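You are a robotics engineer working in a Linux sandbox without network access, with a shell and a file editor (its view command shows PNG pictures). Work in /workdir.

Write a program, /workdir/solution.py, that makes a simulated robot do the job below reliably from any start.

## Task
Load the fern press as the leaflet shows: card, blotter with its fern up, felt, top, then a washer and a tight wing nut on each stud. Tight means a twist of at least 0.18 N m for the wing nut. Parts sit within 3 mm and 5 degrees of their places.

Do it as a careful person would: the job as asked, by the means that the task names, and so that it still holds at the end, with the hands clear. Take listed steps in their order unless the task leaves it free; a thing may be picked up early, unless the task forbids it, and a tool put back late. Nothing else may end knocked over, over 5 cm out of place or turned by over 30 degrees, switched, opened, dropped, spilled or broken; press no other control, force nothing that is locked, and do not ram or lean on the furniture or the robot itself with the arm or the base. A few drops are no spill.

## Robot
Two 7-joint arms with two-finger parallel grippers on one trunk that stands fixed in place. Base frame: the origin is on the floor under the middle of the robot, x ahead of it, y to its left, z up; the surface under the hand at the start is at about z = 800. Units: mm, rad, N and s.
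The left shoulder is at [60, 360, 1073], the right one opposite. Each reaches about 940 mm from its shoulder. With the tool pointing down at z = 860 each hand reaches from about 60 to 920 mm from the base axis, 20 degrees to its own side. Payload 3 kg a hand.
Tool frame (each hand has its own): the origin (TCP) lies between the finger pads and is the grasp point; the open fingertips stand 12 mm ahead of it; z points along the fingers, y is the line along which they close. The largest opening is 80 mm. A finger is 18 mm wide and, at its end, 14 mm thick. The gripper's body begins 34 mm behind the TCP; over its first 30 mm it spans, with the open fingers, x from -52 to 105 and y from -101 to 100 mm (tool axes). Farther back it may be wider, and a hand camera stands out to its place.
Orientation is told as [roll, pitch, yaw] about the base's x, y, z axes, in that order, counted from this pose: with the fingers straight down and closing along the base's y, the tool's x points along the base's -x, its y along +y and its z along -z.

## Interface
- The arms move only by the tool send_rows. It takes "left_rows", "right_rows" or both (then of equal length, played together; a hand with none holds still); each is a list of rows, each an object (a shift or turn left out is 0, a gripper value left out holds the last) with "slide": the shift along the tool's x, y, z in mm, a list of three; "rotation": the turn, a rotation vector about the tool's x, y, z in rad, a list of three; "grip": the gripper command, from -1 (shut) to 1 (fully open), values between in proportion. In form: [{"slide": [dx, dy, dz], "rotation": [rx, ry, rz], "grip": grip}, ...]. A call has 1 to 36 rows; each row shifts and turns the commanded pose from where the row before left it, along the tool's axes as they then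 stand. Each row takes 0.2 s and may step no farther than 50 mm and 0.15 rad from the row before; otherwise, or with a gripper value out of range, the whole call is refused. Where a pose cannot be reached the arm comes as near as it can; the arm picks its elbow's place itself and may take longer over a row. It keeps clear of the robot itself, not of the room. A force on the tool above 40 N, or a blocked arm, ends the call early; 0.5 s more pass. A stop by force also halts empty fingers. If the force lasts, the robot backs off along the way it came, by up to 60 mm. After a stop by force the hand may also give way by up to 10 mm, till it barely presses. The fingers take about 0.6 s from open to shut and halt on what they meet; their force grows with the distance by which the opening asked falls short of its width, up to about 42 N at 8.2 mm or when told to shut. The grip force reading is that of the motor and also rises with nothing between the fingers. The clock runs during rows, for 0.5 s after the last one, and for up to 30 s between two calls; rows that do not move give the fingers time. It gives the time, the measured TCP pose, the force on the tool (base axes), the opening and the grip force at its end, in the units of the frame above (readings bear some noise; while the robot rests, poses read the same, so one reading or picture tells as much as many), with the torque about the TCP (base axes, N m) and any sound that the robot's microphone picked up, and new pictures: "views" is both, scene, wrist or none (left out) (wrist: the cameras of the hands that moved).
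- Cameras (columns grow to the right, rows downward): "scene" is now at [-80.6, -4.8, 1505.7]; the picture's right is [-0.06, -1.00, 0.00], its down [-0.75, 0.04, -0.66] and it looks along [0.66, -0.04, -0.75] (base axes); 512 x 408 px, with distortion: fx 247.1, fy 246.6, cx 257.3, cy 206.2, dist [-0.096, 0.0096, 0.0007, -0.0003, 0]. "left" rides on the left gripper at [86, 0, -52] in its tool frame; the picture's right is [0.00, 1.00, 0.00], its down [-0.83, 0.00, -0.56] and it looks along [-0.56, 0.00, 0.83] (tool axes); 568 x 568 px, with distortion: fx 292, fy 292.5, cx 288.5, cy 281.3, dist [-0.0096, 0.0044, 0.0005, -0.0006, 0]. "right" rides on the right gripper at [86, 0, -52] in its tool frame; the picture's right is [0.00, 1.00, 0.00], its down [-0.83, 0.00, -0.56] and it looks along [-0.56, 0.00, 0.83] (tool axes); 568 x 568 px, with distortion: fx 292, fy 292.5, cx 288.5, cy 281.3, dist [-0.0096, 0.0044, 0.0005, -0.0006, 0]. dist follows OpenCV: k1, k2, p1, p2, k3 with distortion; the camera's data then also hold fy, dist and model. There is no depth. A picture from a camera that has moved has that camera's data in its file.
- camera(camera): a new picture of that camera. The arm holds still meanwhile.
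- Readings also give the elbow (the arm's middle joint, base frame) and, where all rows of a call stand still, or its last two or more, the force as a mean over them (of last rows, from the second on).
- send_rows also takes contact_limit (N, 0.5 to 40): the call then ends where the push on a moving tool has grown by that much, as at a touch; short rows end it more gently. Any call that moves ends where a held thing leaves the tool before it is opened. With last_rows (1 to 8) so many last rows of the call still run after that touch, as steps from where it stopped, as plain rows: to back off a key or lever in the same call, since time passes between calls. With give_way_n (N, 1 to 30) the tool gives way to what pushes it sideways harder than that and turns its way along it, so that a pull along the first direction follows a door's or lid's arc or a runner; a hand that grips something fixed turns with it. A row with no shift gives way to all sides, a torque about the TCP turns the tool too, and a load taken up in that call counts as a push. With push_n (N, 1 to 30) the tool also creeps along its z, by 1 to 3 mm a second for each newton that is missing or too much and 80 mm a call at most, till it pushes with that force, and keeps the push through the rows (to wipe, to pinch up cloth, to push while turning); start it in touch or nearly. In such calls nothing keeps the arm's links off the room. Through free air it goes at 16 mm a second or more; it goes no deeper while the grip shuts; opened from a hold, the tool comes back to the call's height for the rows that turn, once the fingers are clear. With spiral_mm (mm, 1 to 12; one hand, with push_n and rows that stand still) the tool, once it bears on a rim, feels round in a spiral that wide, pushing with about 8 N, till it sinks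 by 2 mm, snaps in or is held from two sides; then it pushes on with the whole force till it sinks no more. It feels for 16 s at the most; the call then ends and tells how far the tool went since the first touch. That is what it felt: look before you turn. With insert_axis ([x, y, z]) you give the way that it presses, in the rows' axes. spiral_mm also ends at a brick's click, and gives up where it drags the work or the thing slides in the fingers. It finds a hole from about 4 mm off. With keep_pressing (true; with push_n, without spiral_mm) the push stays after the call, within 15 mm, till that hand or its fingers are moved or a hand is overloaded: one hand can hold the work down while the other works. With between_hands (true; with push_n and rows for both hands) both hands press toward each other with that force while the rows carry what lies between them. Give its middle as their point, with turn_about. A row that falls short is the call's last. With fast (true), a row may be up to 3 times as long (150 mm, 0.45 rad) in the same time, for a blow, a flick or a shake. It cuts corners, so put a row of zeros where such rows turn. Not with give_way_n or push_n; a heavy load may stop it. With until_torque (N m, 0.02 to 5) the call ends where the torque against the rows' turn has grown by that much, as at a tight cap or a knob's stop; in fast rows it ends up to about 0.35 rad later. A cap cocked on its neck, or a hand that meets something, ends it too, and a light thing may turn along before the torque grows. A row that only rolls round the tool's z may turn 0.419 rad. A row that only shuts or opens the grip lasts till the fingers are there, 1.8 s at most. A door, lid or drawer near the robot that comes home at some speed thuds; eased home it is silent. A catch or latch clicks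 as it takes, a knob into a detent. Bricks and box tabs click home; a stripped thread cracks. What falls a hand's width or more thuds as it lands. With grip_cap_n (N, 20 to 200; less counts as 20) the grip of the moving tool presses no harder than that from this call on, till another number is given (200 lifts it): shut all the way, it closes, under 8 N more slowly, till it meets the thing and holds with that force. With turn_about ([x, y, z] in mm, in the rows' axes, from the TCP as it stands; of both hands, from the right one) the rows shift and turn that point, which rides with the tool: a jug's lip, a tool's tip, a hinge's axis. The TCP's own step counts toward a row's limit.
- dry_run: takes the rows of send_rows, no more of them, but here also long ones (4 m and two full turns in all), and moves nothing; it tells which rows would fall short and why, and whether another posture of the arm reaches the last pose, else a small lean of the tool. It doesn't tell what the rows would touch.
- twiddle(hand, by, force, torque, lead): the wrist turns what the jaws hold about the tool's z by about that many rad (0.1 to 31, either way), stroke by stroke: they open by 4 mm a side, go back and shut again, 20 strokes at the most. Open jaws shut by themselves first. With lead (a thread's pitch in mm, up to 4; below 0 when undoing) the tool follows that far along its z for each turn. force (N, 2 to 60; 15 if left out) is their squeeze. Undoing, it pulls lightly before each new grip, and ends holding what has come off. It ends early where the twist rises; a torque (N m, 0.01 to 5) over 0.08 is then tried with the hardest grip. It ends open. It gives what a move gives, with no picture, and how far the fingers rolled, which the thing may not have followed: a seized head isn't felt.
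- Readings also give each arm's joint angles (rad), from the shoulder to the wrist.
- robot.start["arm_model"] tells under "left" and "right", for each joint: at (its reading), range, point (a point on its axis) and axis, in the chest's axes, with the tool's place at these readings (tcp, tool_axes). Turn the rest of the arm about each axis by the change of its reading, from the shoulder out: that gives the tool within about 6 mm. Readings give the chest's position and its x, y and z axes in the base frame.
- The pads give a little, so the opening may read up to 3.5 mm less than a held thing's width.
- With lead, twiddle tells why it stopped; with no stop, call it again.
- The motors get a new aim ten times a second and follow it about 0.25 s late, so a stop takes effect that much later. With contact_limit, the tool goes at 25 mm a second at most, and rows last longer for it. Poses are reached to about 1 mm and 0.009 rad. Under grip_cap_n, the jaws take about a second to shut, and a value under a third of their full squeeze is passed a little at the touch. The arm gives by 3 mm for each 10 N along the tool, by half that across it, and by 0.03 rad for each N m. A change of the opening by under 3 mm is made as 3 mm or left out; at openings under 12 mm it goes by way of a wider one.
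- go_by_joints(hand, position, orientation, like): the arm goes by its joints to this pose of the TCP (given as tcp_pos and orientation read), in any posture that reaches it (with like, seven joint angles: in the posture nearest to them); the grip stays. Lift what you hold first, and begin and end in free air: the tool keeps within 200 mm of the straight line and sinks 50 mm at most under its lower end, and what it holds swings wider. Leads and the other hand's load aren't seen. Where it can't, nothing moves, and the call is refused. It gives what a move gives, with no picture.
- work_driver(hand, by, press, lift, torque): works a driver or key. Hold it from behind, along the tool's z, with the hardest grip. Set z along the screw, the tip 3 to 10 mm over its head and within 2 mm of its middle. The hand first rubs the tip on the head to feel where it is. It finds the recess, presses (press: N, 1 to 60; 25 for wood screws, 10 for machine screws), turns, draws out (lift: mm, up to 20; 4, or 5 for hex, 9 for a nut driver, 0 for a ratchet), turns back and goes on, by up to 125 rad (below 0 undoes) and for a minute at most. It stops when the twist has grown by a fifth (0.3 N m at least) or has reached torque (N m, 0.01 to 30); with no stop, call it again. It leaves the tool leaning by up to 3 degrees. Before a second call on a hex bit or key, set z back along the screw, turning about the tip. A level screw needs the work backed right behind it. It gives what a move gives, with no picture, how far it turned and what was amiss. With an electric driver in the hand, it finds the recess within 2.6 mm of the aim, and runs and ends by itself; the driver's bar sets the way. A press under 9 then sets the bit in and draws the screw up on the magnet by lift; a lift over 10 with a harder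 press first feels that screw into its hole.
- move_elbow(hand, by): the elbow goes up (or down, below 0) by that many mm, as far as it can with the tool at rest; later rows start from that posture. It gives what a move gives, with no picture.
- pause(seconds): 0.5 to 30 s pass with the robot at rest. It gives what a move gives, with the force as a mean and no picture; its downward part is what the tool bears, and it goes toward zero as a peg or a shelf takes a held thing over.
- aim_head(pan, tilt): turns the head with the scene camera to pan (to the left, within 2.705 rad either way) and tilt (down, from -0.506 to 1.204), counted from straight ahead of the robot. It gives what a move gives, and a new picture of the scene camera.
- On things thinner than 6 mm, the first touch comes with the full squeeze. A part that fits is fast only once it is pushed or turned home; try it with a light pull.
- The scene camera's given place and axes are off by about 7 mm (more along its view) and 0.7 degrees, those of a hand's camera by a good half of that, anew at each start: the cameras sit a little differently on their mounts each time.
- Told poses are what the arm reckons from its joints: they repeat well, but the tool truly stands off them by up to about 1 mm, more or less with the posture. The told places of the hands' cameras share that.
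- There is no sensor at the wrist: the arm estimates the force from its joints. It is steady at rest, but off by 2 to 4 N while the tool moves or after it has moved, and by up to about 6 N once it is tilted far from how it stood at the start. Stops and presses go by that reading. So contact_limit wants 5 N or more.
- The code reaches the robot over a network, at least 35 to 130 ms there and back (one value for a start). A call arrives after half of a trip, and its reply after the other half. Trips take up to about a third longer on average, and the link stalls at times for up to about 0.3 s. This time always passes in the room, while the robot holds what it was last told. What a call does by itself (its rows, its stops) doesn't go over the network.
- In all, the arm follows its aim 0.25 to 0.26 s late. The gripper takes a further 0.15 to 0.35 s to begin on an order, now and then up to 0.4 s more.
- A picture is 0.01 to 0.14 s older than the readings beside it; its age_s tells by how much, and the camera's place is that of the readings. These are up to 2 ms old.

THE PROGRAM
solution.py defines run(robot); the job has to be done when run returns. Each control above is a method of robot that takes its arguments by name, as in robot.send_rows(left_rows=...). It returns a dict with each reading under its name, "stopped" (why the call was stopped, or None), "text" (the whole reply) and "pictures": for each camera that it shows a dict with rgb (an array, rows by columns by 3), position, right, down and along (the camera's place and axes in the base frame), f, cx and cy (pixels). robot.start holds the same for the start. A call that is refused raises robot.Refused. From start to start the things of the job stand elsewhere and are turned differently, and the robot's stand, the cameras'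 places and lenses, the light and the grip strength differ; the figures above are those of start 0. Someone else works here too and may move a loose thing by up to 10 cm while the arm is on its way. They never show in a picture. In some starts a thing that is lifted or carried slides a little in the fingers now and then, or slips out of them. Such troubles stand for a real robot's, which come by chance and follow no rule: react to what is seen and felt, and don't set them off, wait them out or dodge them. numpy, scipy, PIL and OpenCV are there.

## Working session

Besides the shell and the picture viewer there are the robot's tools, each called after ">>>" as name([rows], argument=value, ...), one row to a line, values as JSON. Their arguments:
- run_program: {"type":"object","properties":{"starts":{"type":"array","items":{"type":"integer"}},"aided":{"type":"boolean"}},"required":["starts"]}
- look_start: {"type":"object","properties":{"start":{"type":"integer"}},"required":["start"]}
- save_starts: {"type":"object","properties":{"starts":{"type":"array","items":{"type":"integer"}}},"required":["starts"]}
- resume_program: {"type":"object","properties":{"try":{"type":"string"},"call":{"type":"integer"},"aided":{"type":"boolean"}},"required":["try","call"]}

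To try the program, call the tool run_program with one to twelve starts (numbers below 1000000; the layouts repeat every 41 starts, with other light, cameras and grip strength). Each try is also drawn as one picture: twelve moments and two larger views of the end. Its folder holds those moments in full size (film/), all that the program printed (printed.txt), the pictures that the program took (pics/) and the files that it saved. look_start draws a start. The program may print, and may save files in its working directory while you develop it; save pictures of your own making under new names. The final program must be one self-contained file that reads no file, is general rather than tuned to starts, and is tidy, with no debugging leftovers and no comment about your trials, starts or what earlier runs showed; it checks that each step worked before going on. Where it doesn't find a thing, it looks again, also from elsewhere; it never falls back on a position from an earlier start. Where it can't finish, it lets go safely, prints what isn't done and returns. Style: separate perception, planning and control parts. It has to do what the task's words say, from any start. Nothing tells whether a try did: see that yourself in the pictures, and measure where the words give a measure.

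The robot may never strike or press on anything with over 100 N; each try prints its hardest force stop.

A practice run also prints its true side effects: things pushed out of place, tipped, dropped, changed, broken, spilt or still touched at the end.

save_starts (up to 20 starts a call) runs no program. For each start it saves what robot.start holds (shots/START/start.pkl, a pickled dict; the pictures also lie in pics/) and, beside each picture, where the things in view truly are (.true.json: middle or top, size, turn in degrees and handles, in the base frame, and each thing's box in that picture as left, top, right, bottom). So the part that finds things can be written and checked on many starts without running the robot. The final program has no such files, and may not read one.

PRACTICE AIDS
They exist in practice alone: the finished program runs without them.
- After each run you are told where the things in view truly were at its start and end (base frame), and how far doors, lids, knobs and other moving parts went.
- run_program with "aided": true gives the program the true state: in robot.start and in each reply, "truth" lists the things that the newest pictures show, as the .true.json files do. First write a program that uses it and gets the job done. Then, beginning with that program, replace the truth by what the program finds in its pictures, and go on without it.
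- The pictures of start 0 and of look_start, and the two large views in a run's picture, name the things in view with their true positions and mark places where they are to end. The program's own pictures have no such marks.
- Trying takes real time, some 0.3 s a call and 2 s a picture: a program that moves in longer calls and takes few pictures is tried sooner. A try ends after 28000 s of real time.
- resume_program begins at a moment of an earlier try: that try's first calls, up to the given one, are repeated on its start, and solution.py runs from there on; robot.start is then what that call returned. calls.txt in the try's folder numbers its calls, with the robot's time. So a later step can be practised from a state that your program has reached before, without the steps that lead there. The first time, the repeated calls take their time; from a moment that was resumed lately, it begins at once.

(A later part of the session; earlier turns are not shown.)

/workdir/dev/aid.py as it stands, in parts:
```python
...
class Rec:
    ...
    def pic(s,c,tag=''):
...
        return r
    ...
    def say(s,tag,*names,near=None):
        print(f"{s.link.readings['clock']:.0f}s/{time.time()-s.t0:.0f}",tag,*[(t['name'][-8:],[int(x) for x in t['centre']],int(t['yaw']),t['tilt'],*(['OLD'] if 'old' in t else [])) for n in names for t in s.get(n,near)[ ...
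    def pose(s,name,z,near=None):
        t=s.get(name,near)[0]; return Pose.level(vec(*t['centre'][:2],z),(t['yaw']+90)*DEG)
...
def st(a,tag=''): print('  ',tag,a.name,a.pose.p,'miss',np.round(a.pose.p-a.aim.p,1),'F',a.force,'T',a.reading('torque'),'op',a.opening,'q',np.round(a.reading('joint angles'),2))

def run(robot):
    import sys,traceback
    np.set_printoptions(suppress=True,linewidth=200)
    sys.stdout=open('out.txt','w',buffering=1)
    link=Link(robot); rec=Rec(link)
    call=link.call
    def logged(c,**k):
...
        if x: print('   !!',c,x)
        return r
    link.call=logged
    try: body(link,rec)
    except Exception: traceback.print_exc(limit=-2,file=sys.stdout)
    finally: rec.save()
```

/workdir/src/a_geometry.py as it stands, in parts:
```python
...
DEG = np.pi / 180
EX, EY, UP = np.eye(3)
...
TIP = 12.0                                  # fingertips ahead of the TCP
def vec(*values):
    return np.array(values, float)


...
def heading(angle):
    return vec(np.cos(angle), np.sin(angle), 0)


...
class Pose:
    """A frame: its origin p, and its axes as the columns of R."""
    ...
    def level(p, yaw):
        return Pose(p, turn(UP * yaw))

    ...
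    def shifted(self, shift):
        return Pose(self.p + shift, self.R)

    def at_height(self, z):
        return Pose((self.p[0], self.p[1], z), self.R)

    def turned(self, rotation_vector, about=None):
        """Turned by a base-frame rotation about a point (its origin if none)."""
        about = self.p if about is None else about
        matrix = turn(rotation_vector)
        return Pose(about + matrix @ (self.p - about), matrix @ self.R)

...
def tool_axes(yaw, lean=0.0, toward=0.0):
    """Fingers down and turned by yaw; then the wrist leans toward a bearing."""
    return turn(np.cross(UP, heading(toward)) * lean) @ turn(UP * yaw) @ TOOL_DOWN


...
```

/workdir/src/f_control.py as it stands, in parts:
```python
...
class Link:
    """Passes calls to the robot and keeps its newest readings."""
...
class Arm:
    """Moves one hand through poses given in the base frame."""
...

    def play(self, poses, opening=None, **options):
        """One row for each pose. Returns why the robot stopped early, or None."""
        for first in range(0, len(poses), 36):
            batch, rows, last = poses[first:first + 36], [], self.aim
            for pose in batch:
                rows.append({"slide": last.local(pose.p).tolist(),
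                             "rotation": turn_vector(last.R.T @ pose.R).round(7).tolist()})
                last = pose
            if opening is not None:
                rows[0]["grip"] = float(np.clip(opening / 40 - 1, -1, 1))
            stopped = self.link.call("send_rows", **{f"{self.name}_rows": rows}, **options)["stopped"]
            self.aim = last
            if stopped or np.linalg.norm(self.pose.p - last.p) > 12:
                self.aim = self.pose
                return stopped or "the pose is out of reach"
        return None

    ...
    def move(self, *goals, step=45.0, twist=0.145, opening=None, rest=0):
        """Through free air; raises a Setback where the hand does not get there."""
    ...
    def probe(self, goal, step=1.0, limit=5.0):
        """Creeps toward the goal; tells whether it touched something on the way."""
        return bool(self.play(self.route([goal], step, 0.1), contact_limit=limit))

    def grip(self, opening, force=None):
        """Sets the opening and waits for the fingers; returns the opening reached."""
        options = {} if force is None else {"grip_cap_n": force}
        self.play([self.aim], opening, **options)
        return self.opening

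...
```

View /workdir/pics/a.png

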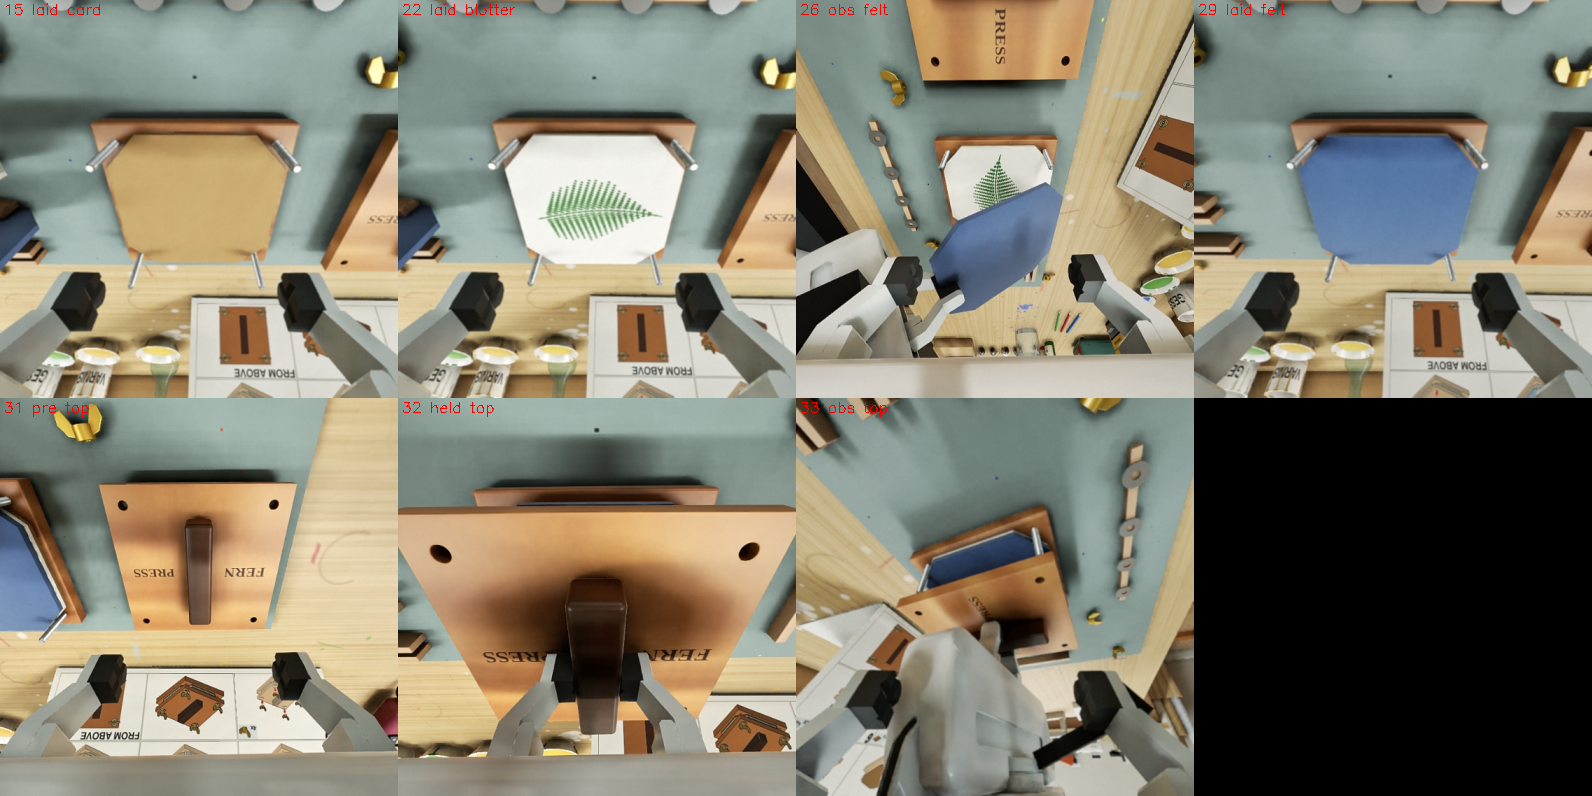

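```bash
cd /workdir
python3 - <<'E'
s=open('/workdir/dev/aid.py').read()
s=s.replace("link=Link(robot); rec=Rec(link)","link=Link(robot); rec=Rec(link); print(list(robot.start))")
open('/workdir/dev/aid.py','w').write(s)
E
cat > dev/e4.py <<'E'
def body(link,rec):
    L=Arm(link,'left'); a=L
    B=Pose.level((630,0,809),0)
    def basepose(z): rec.pic('scene'); return rec.pose('press base',z)
    for dx,dy,dyaw in((1.5,0,0),(0,2.5,0),(0,0,1.2),(0,0,0),(0,1,0)):
        base=basepose(839)
        e=Pose(base((dx,dy,12+TIP+4)),tool_axes(base.yaw+dyaw*DEG))
        L.move(e.shifted(UP*32),rest=1); rec.pic('left','held top'); rec.say(f'over {dx,dy,dyaw}','press top','press base')
        L.probe(e.shifted(-UP*3),step=1.5,limit=6); st(L,'top down'); rec.pic('left','down top'); rec.say('down','press top','press base')
        if (dx,dy)!=(0,1): L.move(L.aim.at_height(900),step=8)
    L.grip(45); L.move(L.aim.shifted(UP*70)); rec.pic('left','on top'); rec.say('top laid','press top','press base')
    for wy,sx,sy,off in((75,-60,60,0),(25,-60,-60,1.5),(-25,60,60,2.5),(-75,-100,0,0)):
        w=B((-100,wy,8)); g=Pose(w+UP*(TIP-5),tool_axes(-90*DEG))
        a.move(g.at_height(930),g.shifted(UP*35),opening=36,rest=1); rec.pic(a.name,'pre washer'); rec.say('pre','washer',near=w)
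        a.move(g,step=10); a.grip(0); st(a,'washer')
        base=basepose(867)
        e=Pose(base((sx+off,sy,TIP-5)),g.R)
        a.move(g.at_height(900),e.at_height(900),e.shifted(UP*8),step=25,rest=1); rec.pic(a.name,'held washer'); rec.say('over','washer','press base',near=e.p)
        if sy==0:
            a.grip(34); a.move(a.aim.at_height(860)); rec.pic(a.name,'dropped washer'); rec.say('dropped','washer',near=e.p)
            w=rec.pose('washer',809,e.p).p
            a.move(Pose(w+UP*16,g.R)); a.probe(Pose(w+UP*8,g.R)); st(a,'touch'); a.move(a.pose.shifted(UP*.3)); st(a); a.grip(0); st(a,'flat washer')
            e=Pose(base((60,-60,TIP)),g.R)
            a.move(a.aim.at_height(900),e.at_height(900),e.shifted(UP*5),step=25,rest=1); rec.pic(a.name,'held washer'); rec.say('over','washer','press base',near=e.p)
        a.probe(e.shifted(-UP*8),step=1); st(a,'washer down')
        a.grip(30); a.move(a.aim.at_height(910)); rec.pic(a.name,'on washer'); rec.say('done','washer','press base',near=e.p)
    # stand a nut up
    a.move(Pose((543,116,900),tool_axes(0)),opening=50); rec.pic('left','nut'); rec.say('nut','nut',near=(543,116))
    for yaw in (-11,):
        ax=tool_axes(yaw*DEG); axis=heading((-101-90)*DEG)
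        g=Pose(vec(543,116,809+TIP+1.5)+axis*3.5,ax)
        a.move(g.shifted(UP*30)); rec.pic('left','pre nut'); a.move(g,step=10); a.grip(0); st(a,'nut'); a.move(g.shifted(UP*20),step=10); rec.pic('left','held nut'); rec.say('held','nut',near=g.p)
        s=Pose(B((-110,220,TIP+2)),tool_axes(-90*DEG))
        a.move(s.shifted(UP*20),s,step=20); a.grip(50); rec.pic('left','put nut'); rec.say('put','nut',near=s.p)
        c=s.p+UP*(7-TIP-2)
        ax=tool_axes(-90*DEG,24*DEG,90*DEG); g=Pose(c-ax[:,2]*(TIP-3)+UP*.5,ax)
        a.move(g.shifted(UP*10)); a.probe(g,step=2); a.grip(0); st(a,'tilted'); a.move(g.shifted(UP*25),step=10); rec.pic('left','held nut'); rec.say('held','nut',near=g.p)
        f=g.turned(EX*72*DEG,c).shifted(UP*(13*.95+7*.31-7+1))
        a.move(f.shifted(UP*15)); a.probe(f,step=2); st(a,'stand'); rec.pic('left','stand nut'); rec.say('held','nut',near=g.p)
        a.grip(50); a.move(f.shifted(UP*30)); rec.pic('left','stood nut'); rec.say('stood','nut',near=g.p)
        n=rec.pose('nut',809,g.p)
        g=Pose(n.p+UP*(TIP+1.5),tool_axes(0)); a.move(g.shifted(UP*40),opening=30); rec.pic('left','pre up nut'); a.move(g,step=10); a.grip(0); st(a,'boss')
        base=basepose(867); e=Pose(base((-60,60,TIP+1.5)),tool_axes(45*DEG))
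        a.move(g.at_height(900),e.at_height(900),e.shifted(UP*5),step=25,rest=1); rec.pic(a.name,'held up nut'); rec.say('over','nut','press base',near=e.p)
        a.probe(e.shifted(-UP*12),step=1); st(a,'nut down')
        for k in range(17):
            p=a.aim.p.copy()
            r=a.play([Pose(p-UP*.5*i/8,tool_axes(45*DEG-np.pi*i/8)) for i in range(1,9)],until_torque=.25); st(a,f'stroke {k} {a.pose.yaw/DEG:.0f}')
            if k%4==0 or r: rec.pic('scene'); rec.pic('left','screw'); rec.say('screw','nut','press base','press top',near=e.p)
            if r: return
            a.grip(46); a.play([Pose(p-UP*.5,tool_axes(45*DEG-np.pi*i/8)) for i in range(7,-1,-1)]); a.grip(0)
E
sed -i 's/^    def play(self, poses/    def play(self, poses/' src/f_control.py
cat src/a_geometry.py src/d_kin.py src/f_control.py dev/aid.py dev/e4.py > solution.py; sed -i 's/p=a.aim.p.copy()/p=a.aim.p.copy(); a.move(Pose(p,tool_axes(45*DEG))) if k==0 else 0; a.aim=Pose(p,tool_axes(45*DEG))/' solution.py; tail -4 runs/009_start4/calls.txt
```

```text
92 147.5 s send_rows
93 150.3 s send_rows
94 150.4 s camera
95 153.3 s send_rows
```

>>> resume_program(try="009_start4", call=93, aided=true)

```text
start 4: the program ran to its end; ended at 226 s after 68 calls; force stops 1, the hardest at 40 N; side effects: fern base is still touched; picture: runs/010_start4/film.png
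truly, at the start (base frame, mm): brown backing card middle [745.0, -215.0, 879.0], turned -90.0 degrees; fern blotter middle [635.0, -215.0, 879.0], turned -90.0 degrees; blue felt pad middle [690.0, -215.0, 879.0], turned -90.0 degrees; press top middle [680.0, 215.0, 839.0], turned -90.0 degrees; washer middle [530.0, 75.0, 818.0], turned -90.0 degrees; washer middle [530.0, 25.0, 818.0], turned -90.0 degrees; washer middle [530.0, -25.0, 818.0], turned -90.0 degrees; washer middle [530.0, -75.0, 818.0], turned -90.0 degrees; wing nut middle [543.0, 116.0, 816.0], turned -101.0 degrees; wing nut middle [486.0, -89.0, 816.0], turned 22.0 degrees; wing nut middle [507.0, -137.0, 816.0], turned 57.0 degrees; wing nut middle [564.0, -224.0, 816.0], turned 106.0 degrees; fern press board middle [630.0, 0.0, 814.0], turned -90.0 degrees; press base middle [675.0, 0.0, 838.0], turned -90.0 degrees; fern press leaflet middle [925.0, 201.0, 933.0], turned -90.0 degrees
truly, at the end (base frame, mm): brown backing card middle [678.0, -1.0, 828.0], turned -90.0 degrees; fern blotter middle [678.0, -1.0, 832.0], turned 90.0 degrees; blue felt pad middle [677.0, -1.0, 837.0], turned -89.0 degrees; press top middle [676.0, 0.0, 856.0], turned -89.0 degrees; washer middle [530.0, -75.0, 818.0], turned -90.0 degrees; wing nut middle [543.0, 116.0, 816.0], turned -101.0 degrees; wing nut middle [486.0, -89.0, 816.0], turned 22.0 degrees; wing nut middle [507.0, -137.0, 816.0], turned 57.0 degrees; wing nut middle [564.0, -224.0, 816.0], turned 106.0 degrees; fern press board middle [630.0, 0.0, 814.0], turned -90.0 degrees; press base middle [675.0, -1.0, 838.0], turned -89.0 degrees
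```

```bash
cd /workdir && cat runs/010_start4/out.txt && ls . src dev runs
```

```text
['stopped', 'text', 'clock', 'left_tcp_pos', 'left_orientation', 'left_ft_force', 'left_torque', 'left_opening', 'left_gripper_force', 'left_joint angles', 'left_elbow', 'right_tcp_pos', 'right_orientation', 'right_ft_force', 'right_torque', 'right_opening', 'right_gripper_force', 'right_joint angles', 'right_elbow', "left joints allow a turn about the tool's z of", 'chest position', 'chest axes', 'head pan, tilt', 'truth', 'pictures', 'arm_model']
151s/3 over (1.5, 0, 0) ('ress top', [676, 0, 887], -90, 0) ('ess base', [675, 0, 838], -90, 0)
   !! send_rows ["stopped in row 24 (left hand): the force on the tool changed by as much as was asked; the commanded pose now lies on the row's line, as far along as the tool got"]
   top down left [676.3   0.4 867.2] miss [0. 0. 0.] F [ 0.9 -3.8  0.1] T [0.25 0.01 0.03] op 21.8 q [ 0.53  0.74 -0.01  1.51  0.    0.89  0.52]
157s/13 down ('ress top', [676, 0, 856], -90, 0) ('ess base', [675, 0, 838], -90, 0)
160s/18 over (0, 2.5, 0) ('ress top', [675, 2, 887], -90, 0) ('ess base', [675, 0, 838], -90, 0)
   !! send_rows ["stopped in row 5 (left hand): the force on the tool changed by as much as was asked; the commanded pose now lies on the row's line, as far along as the tool got"]
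   top down left [675.    2.6 894.8] miss [0. 0. 0.] F [-1.2 -3.9 -1.7] T [ 0.4  -0.21  0.2 ] op 21.8 q [ 0.53  0.69 -0.01  1.51  0.    0.94  0.52]
161s/20 down ('ress top', [675, 2, 884], -90, 0) ('ess base', [675, 0, 838], -90, 0)
163s/24 over (0, 0, 1.2) ('ress top', [675, -1, 888], -89, 0) ('ess base', [675, 0, 838], -90, 0)
   !! send_rows ["stopped in row 6 (left hand): the force on the tool changed by as much as was asked; the commanded pose now lies on the row's line, as far along as the tool got"]
   top down left [675.4  -0.5 894.8] miss [0. 0. 0.] F [ 1.7 -2.3 -1.2] T [0.18 0.16 0.12] op 21.8 q [ 0.54  0.7  -0.01  1.5   0.01  0.94  0.55]
165s/27 down ('ress top', [675, -1, 883], -89, 0) ('ess base', [675, 0, 838], -90, 0)
167s/31 over (0, 0, 0) ('ress top', [674, 0, 887], -90, 0) ('ess base', [675, 0, 838], -90, 0)
   !! send_rows ["stopped in row 24 (left hand): the force on the tool changed by as much as was asked; the commanded pose now lies on the row's line, as far along as the tool got"]
   top down left [674.9   0.6 867.4] miss [0. 0. 0.] F [ 1.1 -3.   0.1] T [0.35 0.1  0.04] op 21.8 q [ 0.53  0.74 -0.    1.51  0.    0.89  0.53]
173s/40 down ('ress top', [675, 0, 856], -90, 0) ('ess base', [675, 0, 838], -90, 0)
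176s/45 over (0, 1, 0) ('ress top', [675, 0, 887], -90, 1) ('ess base', [675, 0, 838], -90, 0)
   !! send_rows ["stopped in row 24 (left hand): the force on the tool changed by as much as was asked; the commanded pose now lies on the row's line, as far along as the tool got"]
   top down left [674.8   0.7 867.4] miss [0. 0. 0.] F [ 1.5 -1.7 -0.9] T [0.23 0.22 0.14] op 21.8 q [ 0.53  0.74 -0.    1.51  0.    0.89  0.52]
182s/55 down ('ress top', [675, 0, 856], -90, 0) ('ess base', [675, 0, 838], -90, 0)
184s/58 top laid ('ress top', [675, 0, 856], -90, 0) ('ess base', [675, 0, 838], -90, 0)
188s/61 pre ('washer', [530, 75, 818], -90, 0)
   washer left [531.5  73.  829.8] miss [ 0.  -0.4  0. ] F [-3.   0.  13.7] T [-0.08 -1.13  0.15] op 17.5 q [ 0.32  0.41  0.21  2.24 -0.19  0.47 -0.88]
194s/73 over ('washer', [615, 59, 862], -114, 11) ('ess base', [675, 0, 838], -90, 0)
   washer down left [615.1  59.7 865.9] miss [ 0.1 -0.3 -0.1] F [ 0.3 -2.9  0.7] T [0.36 0.12 0.03] op 17.6 q [ 0.28  0.53  0.23  1.9  -0.16  0.74 -0.97]
198s/81 done ('washer', [615, 58, 853], -114, 0) ('ess base', [675, -1, 838], -89, 0)
200s/84 pre ('washer', [530, 25, 818], -90, 0)
   washer left [529.9  24.6 827.3] miss [-0.8  0.5 -0.8] F [-3.  -1.   9.4] T [ 0.06 -0.8   0.18] op 18.7 q [ 0.4   0.48  0.21  2.13 -0.21  0.53 -0.8 ]
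206s/98 over ('washer', [618, -62, 868], -91, 5) ('ess base', [675, -1, 838], -89, 0)
   !! send_rows ["stopped in row 5 (left hand): the force on the tool changed by as much as was asked; the commanded pose now lies on the row's line, as far along as the tool got"]
   washer down left [618.8 -63.1 876.9] miss [0. 0. 0.] F [ 1.7 -2.5  2.2] T [0.13 0.12 0.05] op 18.7 q [ 0.45  0.72  0.24  1.55 -0.19  0.93 -0.82]
209s/107 done ('washer', [629, -59, 853], -68, 180) ('ess base', [675, -1, 838], -89, 0)
211s/109 pre ('washer', [530, -25, 818], -90, 0)
   washer left [529.5 -26.4 826.1] miss [-0.4 -1.1  1.6] F [-0.3 -5.5  4.7] T [ 0.4  -0.28  0.03] op 18.7 q [ 0.46  0.55  0.23  2.   -0.25  0.6  -0.72]
218s/126 over ('washer', [736, 63, 873], -90, 1) ('ess base', [675, -1, 838], -89, 0)
   !! send_rows ["stopped in row 7 (left hand): the force on the tool changed by as much as was asked; the commanded pose now lies on the row's line, as far along as the tool got"]
   washer down left [736.6  61.5 876.4] miss [0. 0. 0.] F [ 0.4 -5.5  1.6] T [0.53 0.1  0.04] op 18.7 q [ 0.26  0.83  0.21  1.35 -0.18  0.98 -1.06]
221s/134 done ('washer', [738, 90, 810], -43, 0) ('ess base', [675, -1, 838], -89, 0)
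224s/136 pre ('washer', [530, -75, 818], -90, 0)
   !! send_rows ['stops so far: 1, the hardest at 40 N', 'stopped in row 4 (left hand): the force on the tool passed its limit at 40 N (the readings are from after the stop); the commanded pose is now the measured one']
Traceback (most recent call last):
  File "solution.py", line 341, in body
    a.move(g,step=10); a.grip(0); st(a,'washer')
    ~~~~~~^^^^^^^^^^^
  File "solution.py", line 270, in move
    raise Setback(stopped)
<run_path>.Setback: stopped in row 4 (left hand): the force on the tool passed its limit at 40 N (the readings are from after the stop); the commanded pose is now the measured one
.:
dev
pics
runs
shots
solution.py
src
start0
tab.py

dev:
aid.py
base0.py
cal0.npy
cal0left.npy
cal0right.npy
cam.py
e1.py
e2.py
e3.py
e4.py
m1.py
m2.py
m3.py
mont.py
show.py

runs:
002_start1
005_start0
006_start0
007_start0
007_start37
007_start4
008_start0
008_start37
008_start4
009_start0
009_start14
009_start16
009_start19
009_start25
009_start3
009_start32
009_start37
009_start39
009_start4
009_start7
009_start9
010_start4

src:
a_geometry.py
d_kin.py
f_control.py
```

```bash
cd /workdir && cat src/a_geometry.py src/d_kin.py src/f_control.py dev/aid.py dev/e4.py
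```

```text
"""Load the fern press: card, blotter, felt, top, four washers, four wing nuts.

The file has five parts: geometry, perception, planning, control and the job.
Lengths are in mm, angles in rad, all in the robot's base frame unless said.
"""
import itertools

import cv2
import numpy as np
from scipy import ndimage
from scipy.optimize import least_squares
from scipy.spatial.transform import Rotation

# =============================================================================
# Geometry
# =============================================================================

DEG = np.pi / 180
EX, EY, UP = np.eye(3)
TOOL_DOWN = np.diag([-1.0, 1.0, -1.0])      # tool axes with the fingers straight down
TIP = 12.0                                  # fingertips ahead of the TCP


def vec(*values):
    return np.array(values, float)


def unit(v):
    return v / np.maximum(np.linalg.norm(v, axis=-1, keepdims=True), 1e-12)


def wrap(angle, period=2 * np.pi):
    return (angle + period / 2) % period - period / 2


def turn(rotation_vector):
    return cv2.Rodrigues(np.array(rotation_vector, float))[0]


def turn_vector(matrix):
    return Rotation.from_matrix(matrix).as_rotvec()


def heading(angle):
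    return vec(np.cos(angle), np.sin(angle), 0)


def bearing(v):
    return np.arctan2(v[1], v[0])


def flat_distance(a, b):
    return np.hypot(a[0] - b[0], a[1] - b[1])


def swing_vector(a, b):
    """The shortest rotation that takes unit vector a to unit vector b."""
    axis = np.cross(a, b)
    return unit(axis) * np.arctan2(np.linalg.norm(axis), a @ b)


class Pose:
    """A frame: its origin p, and its axes as the columns of R."""

    def __init__(self, p=(0, 0, 0), R=np.eye(3)):
        self.p, self.R = np.array(p, float), np.array(R, float)

    @staticmethod
    def level(p, yaw):
        return Pose(p, turn(UP * yaw))

    def __call__(self, points):
        return np.asarray(points, float) @ self.R.T + self.p

    def __matmul__(self, other):
        return Pose(self(other.p), self.R @ other.R)

    def local(self, points):
        return (np.asarray(points, float) - self.p) @ self.R

    def inverse(self):
        return Pose(-self.p @ self.R, self.R.T)

    def at(self, x, y, z):
        """The same axes at a point given in this frame."""
        return Pose(self((x, y, z)), self.R)

    def shifted(self, shift):
        return Pose(self.p + shift, self.R)

    def at_height(self, z):
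        return Pose((self.p[0], self.p[1], z), self.R)

    def turned(self, rotation_vector, about=None):
        """Turned by a base-frame rotation about a point (its origin if none)."""
        about = self.p if about is None else about
        matrix = turn(rotation_vector)
        return Pose(about + matrix @ (self.p - about), matrix @ self.R)

    @property
    def yaw(self):
        return bearing(self.R[:, 0])

    @property
    def tilt(self):
        return np.arccos(np.clip(self.R[2, 2], -1, 1))


def tool_axes(yaw, lean=0.0, toward=0.0):
    """Fingers down and turned by yaw; then the wrist leans toward a bearing."""
    return turn(np.cross(UP, heading(toward)) * lean) @ turn(UP * yaw) @ TOOL_DOWN


def swing_and_yaw(axes):
    """Splits tool axes into the lean (a rotation vector) and the yaw before it."""
    swing = swing_vector(-UP, axes[:, 2])
    return swing, bearing((turn(-swing) @ axes @ TOOL_DOWN)[:, 0])


class ArmModel:
    """Kinematics of one arm, to foresee what it reaches and how its wrist must roll."""

    def __init__(self, start, name):
        model = start["arm_model"][name]
        chest = Pose(start["chest position"], np.transpose(start["chest axes"]))
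        self.rest = np.array(model["at"])
        self.low, self.high = np.transpose(model["range"])
        self.points = chest(model["point"])
        self.axes = unit(np.array(model["axis"]) @ chest.R.T)
        self.tool = chest @ Pose(model["tcp"], np.transpose(model["tool_axes"]))
        self.shoulder = self.points[0]
        self.sense = np.sign(self.axes[0][2])       # of the first joint about the vertical

    def forward(self, joints):
        """The tool's pose and the Jacobian (m and rad) at these joint angles."""
        R, p = np.eye(3), np.zeros(3)
        points, axes = [], []
        for point, axis, angle in zip(self.points, self.axes, joints - self.rest):
            points.append(R @ point + p)
            axes.append(R @ axis)
            R = R @ turn(axis * angle)
            p = points[-1] - R @ point
        tool = Pose(p, R) @ self.tool
        return tool, np.vstack([np.cross(axes, tool.p - points).T / 1000, np.transpose(axes)])

    def solve(self, pose):
        """Elbow-up joint angles for a pose, and the room (rad) left to the nearest limit."""
        side = bearing(pose.p - self.shoulder)
        roll = self.sense * (side - swing_and_yaw(pose.R)[1])
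        joints = vec(self.sense * side, 0, 0, 2.2, 0, 0.9, roll)
        for _ in range(40):
            tool, jacobian = self.forward(joints)
            error = np.r_[(pose.p - tool.p) / 1000, turn_vector(pose.R @ tool.R.T)]
            if np.abs(error).max() < 5e-4:
                break
            inverse = jacobian.T @ np.linalg.inv(jacobian @ jacobian.T + 2e-4 * np.eye(6))
            inward = np.clip(joints, self.low + 0.35, self.high - 0.35) - joints
            inward[6] = 0
            step = inverse @ error + 0.5 * (inward - inverse @ jacobian @ inward)
            joints = joints + step / max(1, np.abs(step).max() / 0.35)
        else:
            return joints, -1.0
        middle = (self.low[6] + self.high[6]) / 2
        joints[6] = middle + wrap(joints[6] - middle)
        stretch = joints[3] - 0.6                   # the elbow is straight near 0.47
        return joints, min(np.min(joints - self.low), np.min(self.high - joints), stretch)

    def room(self, pose):
        return self.solve(pose)[1]

    def unwound_yaw(self, pose, roll=None):
        """The pose's yaw, counted so that the last joint stays within its range."""
        roll = self.solve(pose)[0][6] if roll is None else roll
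        expected = bearing(pose.p - self.shoulder) - self.sense * roll
        return expected + wrap(swing_and_yaw(pose.R)[1] - expected)


# =============================================================================
# Control
# =============================================================================

class Setback(Exception):
    """A step did not work out; the job may look again and retry it."""


class Link:
    """Passes calls to the robot and keeps its newest readings."""

    def __init__(self, robot):
        self.robot = robot
        self.readings = dict(robot.start)

    def call(self, control, **arguments):
        try:
            reply = getattr(self.robot, control)(**arguments)
        except self.robot.Refused as refusal:
            raise Setback(f"{control} was refused: {refusal}") from None
        self.readings.update(reply)
        return reply


class Arm:
    """Moves one hand through poses given in the base frame."""

    def __init__(self, link, name):
        self.link, self.name = link, name
        self.model = ArmModel(link.readings, name)
        self.aim = self.pose            # where the last row left the commanded pose

    def reading(self, what):
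        return np.array(self.link.readings[f"{self.name}_{what}"], float)

    @property
    def pose(self):
        axes = Rotation.from_euler("xyz", self.reading("orientation")).as_matrix()
        return Pose(self.reading("tcp_pos"), axes @ TOOL_DOWN)

    @property
    def opening(self):
        return float(self.reading("opening"))

    @property
    def force(self):
        return self.reading("ft_force")

    @property
    def roll(self):
        return self.reading("joint angles")[6]

    def play(self, poses, opening=None, **options):
        """One row for each pose. Returns why the robot stopped early, or None."""
        for first in range(0, len(poses), 36):
            batch, rows, last = poses[first:first + 36], [], self.aim
            for pose in batch:
                rows.append({"slide": last.local(pose.p).tolist(),
                             "rotation": turn_vector(last.R.T @ pose.R).round(7).tolist()})
                last = pose
            if opening is not None:
                rows[0]["grip"] = float(np.clip(opening / 40 - 1, -1, 1))
            stopped = self.link.call("send_rows", **{f"{self.name}_rows": rows}, **options)["stopped"]
            self.aim = last
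            if stopped or np.linalg.norm(self.pose.p - last.p) > 12:
                self.aim = self.pose
                return stopped or "the pose is out of reach"
        return None

    def route(self, goals, step, twist):
        """Poses one row apart along straight lines through the goals."""
        poses, begin = [], self.aim
        yaw = self.model.unwound_yaw(begin, self.roll)
        for goal in goals:
            swing, (swing_end, yaw_end) = swing_and_yaw(begin.R)[0], swing_and_yaw(goal.R)
            spin = wrap(yaw_end - yaw)
            if abs(spin) > 0.3:
                spin = self.model.unwound_yaw(goal) - yaw
            bend = np.linalg.norm(swing_end - swing)
            count = int(np.ceil(max(np.linalg.norm(goal.p - begin.p) / step,
                                    np.hypot(abs(spin) + 0.5 * bend, bend) / twist, 1e-6)))
            for s in np.arange(1, count + 1) / count:
                axes = turn(swing + s * (swing_end - swing)) @ tool_axes(yaw + s * spin)
                poses.append(Pose(begin.p + s * (goal.p - begin.p), axes))
            begin, yaw = goal, yaw + spin
        return poses

    def move(self, *goals, step=45.0, twist=0.145, opening=None, rest=0):
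        """Through free air; raises a Setback where the hand does not get there."""
        poses = self.route(goals, step, twist)
        stopped = self.play(poses + poses[-1:] * rest, opening)
        if stopped:
            raise Setback(stopped)
        miss = self.pose.p - self.aim.p
        twisted = turn_vector(self.pose.R @ self.aim.R.T)
        share = 1.0 if np.linalg.norm(miss) > 3.5 or np.linalg.norm(twisted) > 0.025 else 0.2
        self.aim = self.aim.turned(share * twisted).shifted(share * miss)

    def probe(self, goal, step=1.0, limit=5.0):
        """Creeps toward the goal; tells whether it touched something on the way."""
        return bool(self.play(self.route([goal], step, 0.1), contact_limit=limit))

    def grip(self, opening, force=None):
        """Sets the opening and waits for the fingers; returns the opening reached."""
        options = {} if force is None else {"grip_cap_n": force}
        self.play([self.aim], opening, **options)
        return self.opening

    def wait(self, rows=1):
        self.play([self.aim] * rows)


import pickle, time
class Rec:
    def __init__(s,link): s.link=link; s.log=[]; s.T=[]; s.merge(link.readings.get('truth') or []); s.t0=time.time()
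    def pic(s,c,tag=''):
        r=s.link.call('camera',camera=c); s.merge(r.get('truth') or [])
        s.log.append(dict(tag=tag,cam=c,pic=r['pictures'][c],read={k:v for k,v in s.link.readings.items() if k not in('pictures','arm_model','truth')},truth=r.get('truth')))
        return r
    def merge(s,new):
        names={t['name'] for t in new}
        s.T=list(new)+[dict(t,old=1) for t in s.T if t['name'] not in names and t['name'] not in('washer','wing nut')]
    def get(s,name,near=None):
        o=[t for t in s.T if name in t['name'] and 'size' in t]
        if near is not None: o=sorted(o,key=lambda t:flat_distance(t['centre'],near))
        return o
    def say(s,tag,*names,near=None):
        print(f"{s.link.readings['clock']:.0f}s/{time.time()-s.t0:.0f}",tag,*[(t['name'][-8:],[int(x) for x in t['centre']],int(t['yaw']),t['tilt'],*(['OLD'] if 'old' in t else [])) for n in names for t in s.get(n,near)[:1]])
    def pose(s,name,z,near=None):
        t=s.get(name,near)[0]; return Pose.level(vec(*t['centre'][:2],z),(t['yaw']+90)*DEG)
    def save(s): pickle.dump(s.log,open('log.pkl','wb'))
def look_pose(target,dist,R):
    return Pose(np.asarray(target,float)-R@vec(-.561,0,.828)*dist-R@vec(86,0,-52),R)
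def st(a,tag=''): print('  ',tag,a.name,a.pose.p,'miss',np.round(a.pose.p-a.aim.p,1),'F',a.force,'T',a.reading('torque'),'op',a.opening,'q',np.round(a.reading('joint angles'),2))

def run(robot):
    import sys,traceback
    np.set_printoptions(suppress=True,linewidth=200)
    sys.stdout=open('out.txt','w',buffering=1)
    link=Link(robot); rec=Rec(link); print(list(robot.start))
    call=link.call
    def logged(c,**k):
        r=call(c,**k); x=[l for l in r['text'].split('\n') if not l.startswith(('left_','right_','clock','chest','head','taken','left joints','right joints'))]
        if x: print('   !!',c,x)
        return r
    link.call=logged
    try: body(link,rec)
    except Exception: traceback.print_exc(limit=-2,file=sys.stdout)
    finally: rec.save()
def body(link,rec):
    L=Arm(link,'left'); a=L
    B=Pose.level((630,0,809),0)
    def basepose(z): rec.pic('scene'); return rec.pose('press base',z)
    for dx,dy,dyaw in((1.5,0,0),(0,2.5,0),(0,0,1.2),(0,0,0),(0,1,0)):
        base=basepose(839)
        e=Pose(base((dx,dy,12+TIP+4)),tool_axes(base.yaw+dyaw*DEG))
        L.move(e.shifted(UP*32),rest=1); rec.pic('left','held top'); rec.say(f'over {dx,dy,dyaw}','press top','press base')
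        L.probe(e.shifted(-UP*3),step=1.5,limit=6); st(L,'top down'); rec.pic('left','down top'); rec.say('down','press top','press base')
        if (dx,dy)!=(0,1): L.move(L.aim.at_height(900),step=8)
    L.grip(45); L.move(L.aim.shifted(UP*70)); rec.pic('left','on top'); rec.say('top laid','press top','press base')
    for wy,sx,sy,off in((75,-60,60,0),(25,-60,-60,1.5),(-25,60,60,2.5),(-75,-100,0,0)):
        w=B((-100,wy,8)); g=Pose(w+UP*(TIP-5),tool_axes(-90*DEG))
        a.move(g.at_height(930),g.shifted(UP*35),opening=36,rest=1); rec.pic(a.name,'pre washer'); rec.say('pre','washer',near=w)
        a.move(g,step=10); a.grip(0); st(a,'washer')
        base=basepose(867)
        e=Pose(base((sx+off,sy,TIP-5)),g.R)
        a.move(g.at_height(900),e.at_height(900),e.shifted(UP*8),step=25,rest=1); rec.pic(a.name,'held washer'); rec.say('over','washer','press base',near=e.p)
        if sy==0:
            a.grip(34); a.move(a.aim.at_height(860)); rec.pic(a.name,'dropped washer'); rec.say('dropped','washer',near=e.p)
            w=rec.pose('washer',809,e.p).p
            a.move(Pose(w+UP*16,g.R)); a.probe(Pose(w+UP*8,g.R)); st(a,'touch'); a.move(a.pose.shifted(UP*.3)); st(a); a.grip(0); st(a,'flat washer')
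            e=Pose(base((60,-60,TIP)),g.R)
            a.move(a.aim.at_height(900),e.at_height(900),e.shifted(UP*5),step=25,rest=1); rec.pic(a.name,'held washer'); rec.say('over','washer','press base',near=e.p)
        a.probe(e.shifted(-UP*8),step=1); st(a,'washer down')
        a.grip(30); a.move(a.aim.at_height(910)); rec.pic(a.name,'on washer'); rec.say('done','washer','press base',near=e.p)
    # stand a nut up
    a.move(Pose((543,116,900),tool_axes(0)),opening=50); rec.pic('left','nut'); rec.say('nut','nut',near=(543,116))
    for yaw in (-11,):
        ax=tool_axes(yaw*DEG); axis=heading((-101-90)*DEG)
        g=Pose(vec(543,116,809+TIP+1.5)+axis*3.5,ax)
        a.move(g.shifted(UP*30)); rec.pic('left','pre nut'); a.move(g,step=10); a.grip(0); st(a,'nut'); a.move(g.shifted(UP*20),step=10); rec.pic('left','held nut'); rec.say('held','nut',near=g.p)
        s=Pose(B((-110,220,TIP+2)),tool_axes(-90*DEG))
        a.move(s.shifted(UP*20),s,step=20); a.grip(50); rec.pic('left','put nut'); rec.say('put','nut',near=s.p)
        c=s.p+UP*(7-TIP-2)
        ax=tool_axes(-90*DEG,24*DEG,90*DEG); g=Pose(c-ax[:,2]*(TIP-3)+UP*.5,ax)
        a.move(g.shifted(UP*10)); a.probe(g,step=2); a.grip(0); st(a,'tilted'); a.move(g.shifted(UP*25),step=10); rec.pic('left','held nut'); rec.say('held','nut',near=g.p)
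        f=g.turned(EX*72*DEG,c).shifted(UP*(13*.95+7*.31-7+1))
        a.move(f.shifted(UP*15)); a.probe(f,step=2); st(a,'stand'); rec.pic('left','stand nut'); rec.say('held','nut',near=g.p)
        a.grip(50); a.move(f.shifted(UP*30)); rec.pic('left','stood nut'); rec.say('stood','nut',near=g.p)
        n=rec.pose('nut',809,g.p)
        g=Pose(n.p+UP*(TIP+1.5),tool_axes(0)); a.move(g.shifted(UP*40),opening=30); rec.pic('left','pre up nut'); a.move(g,step=10); a.grip(0); st(a,'boss')
        base=basepose(867); e=Pose(base((-60,60,TIP+1.5)),tool_axes(45*DEG))
        a.move(g.at_height(900),e.at_height(900),e.shifted(UP*5),step=25,rest=1); rec.pic(a.name,'held up nut'); rec.say('over','nut','press base',near=e.p)
        a.probe(e.shifted(-UP*12),step=1); st(a,'nut down')
        for k in range(17):
            p=a.aim.p.copy()
            r=a.play([Pose(p-UP*.5*i/8,tool_axes(45*DEG-np.pi*i/8)) for i in range(1,9)],until_torque=.25); st(a,f'stroke {k} {a.pose.yaw/DEG:.0f}')
            if k%4==0 or r: rec.pic('scene'); rec.pic('left','screw'); rec.say('screw','nut','press base','press top',near=e.p)
            if r: return
            a.grip(46); a.play([Pose(p-UP*.5,tool_axes(45*DEG-np.pi*i/8)) for i in range(7,-1,-1)]); a.grip(0)
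```

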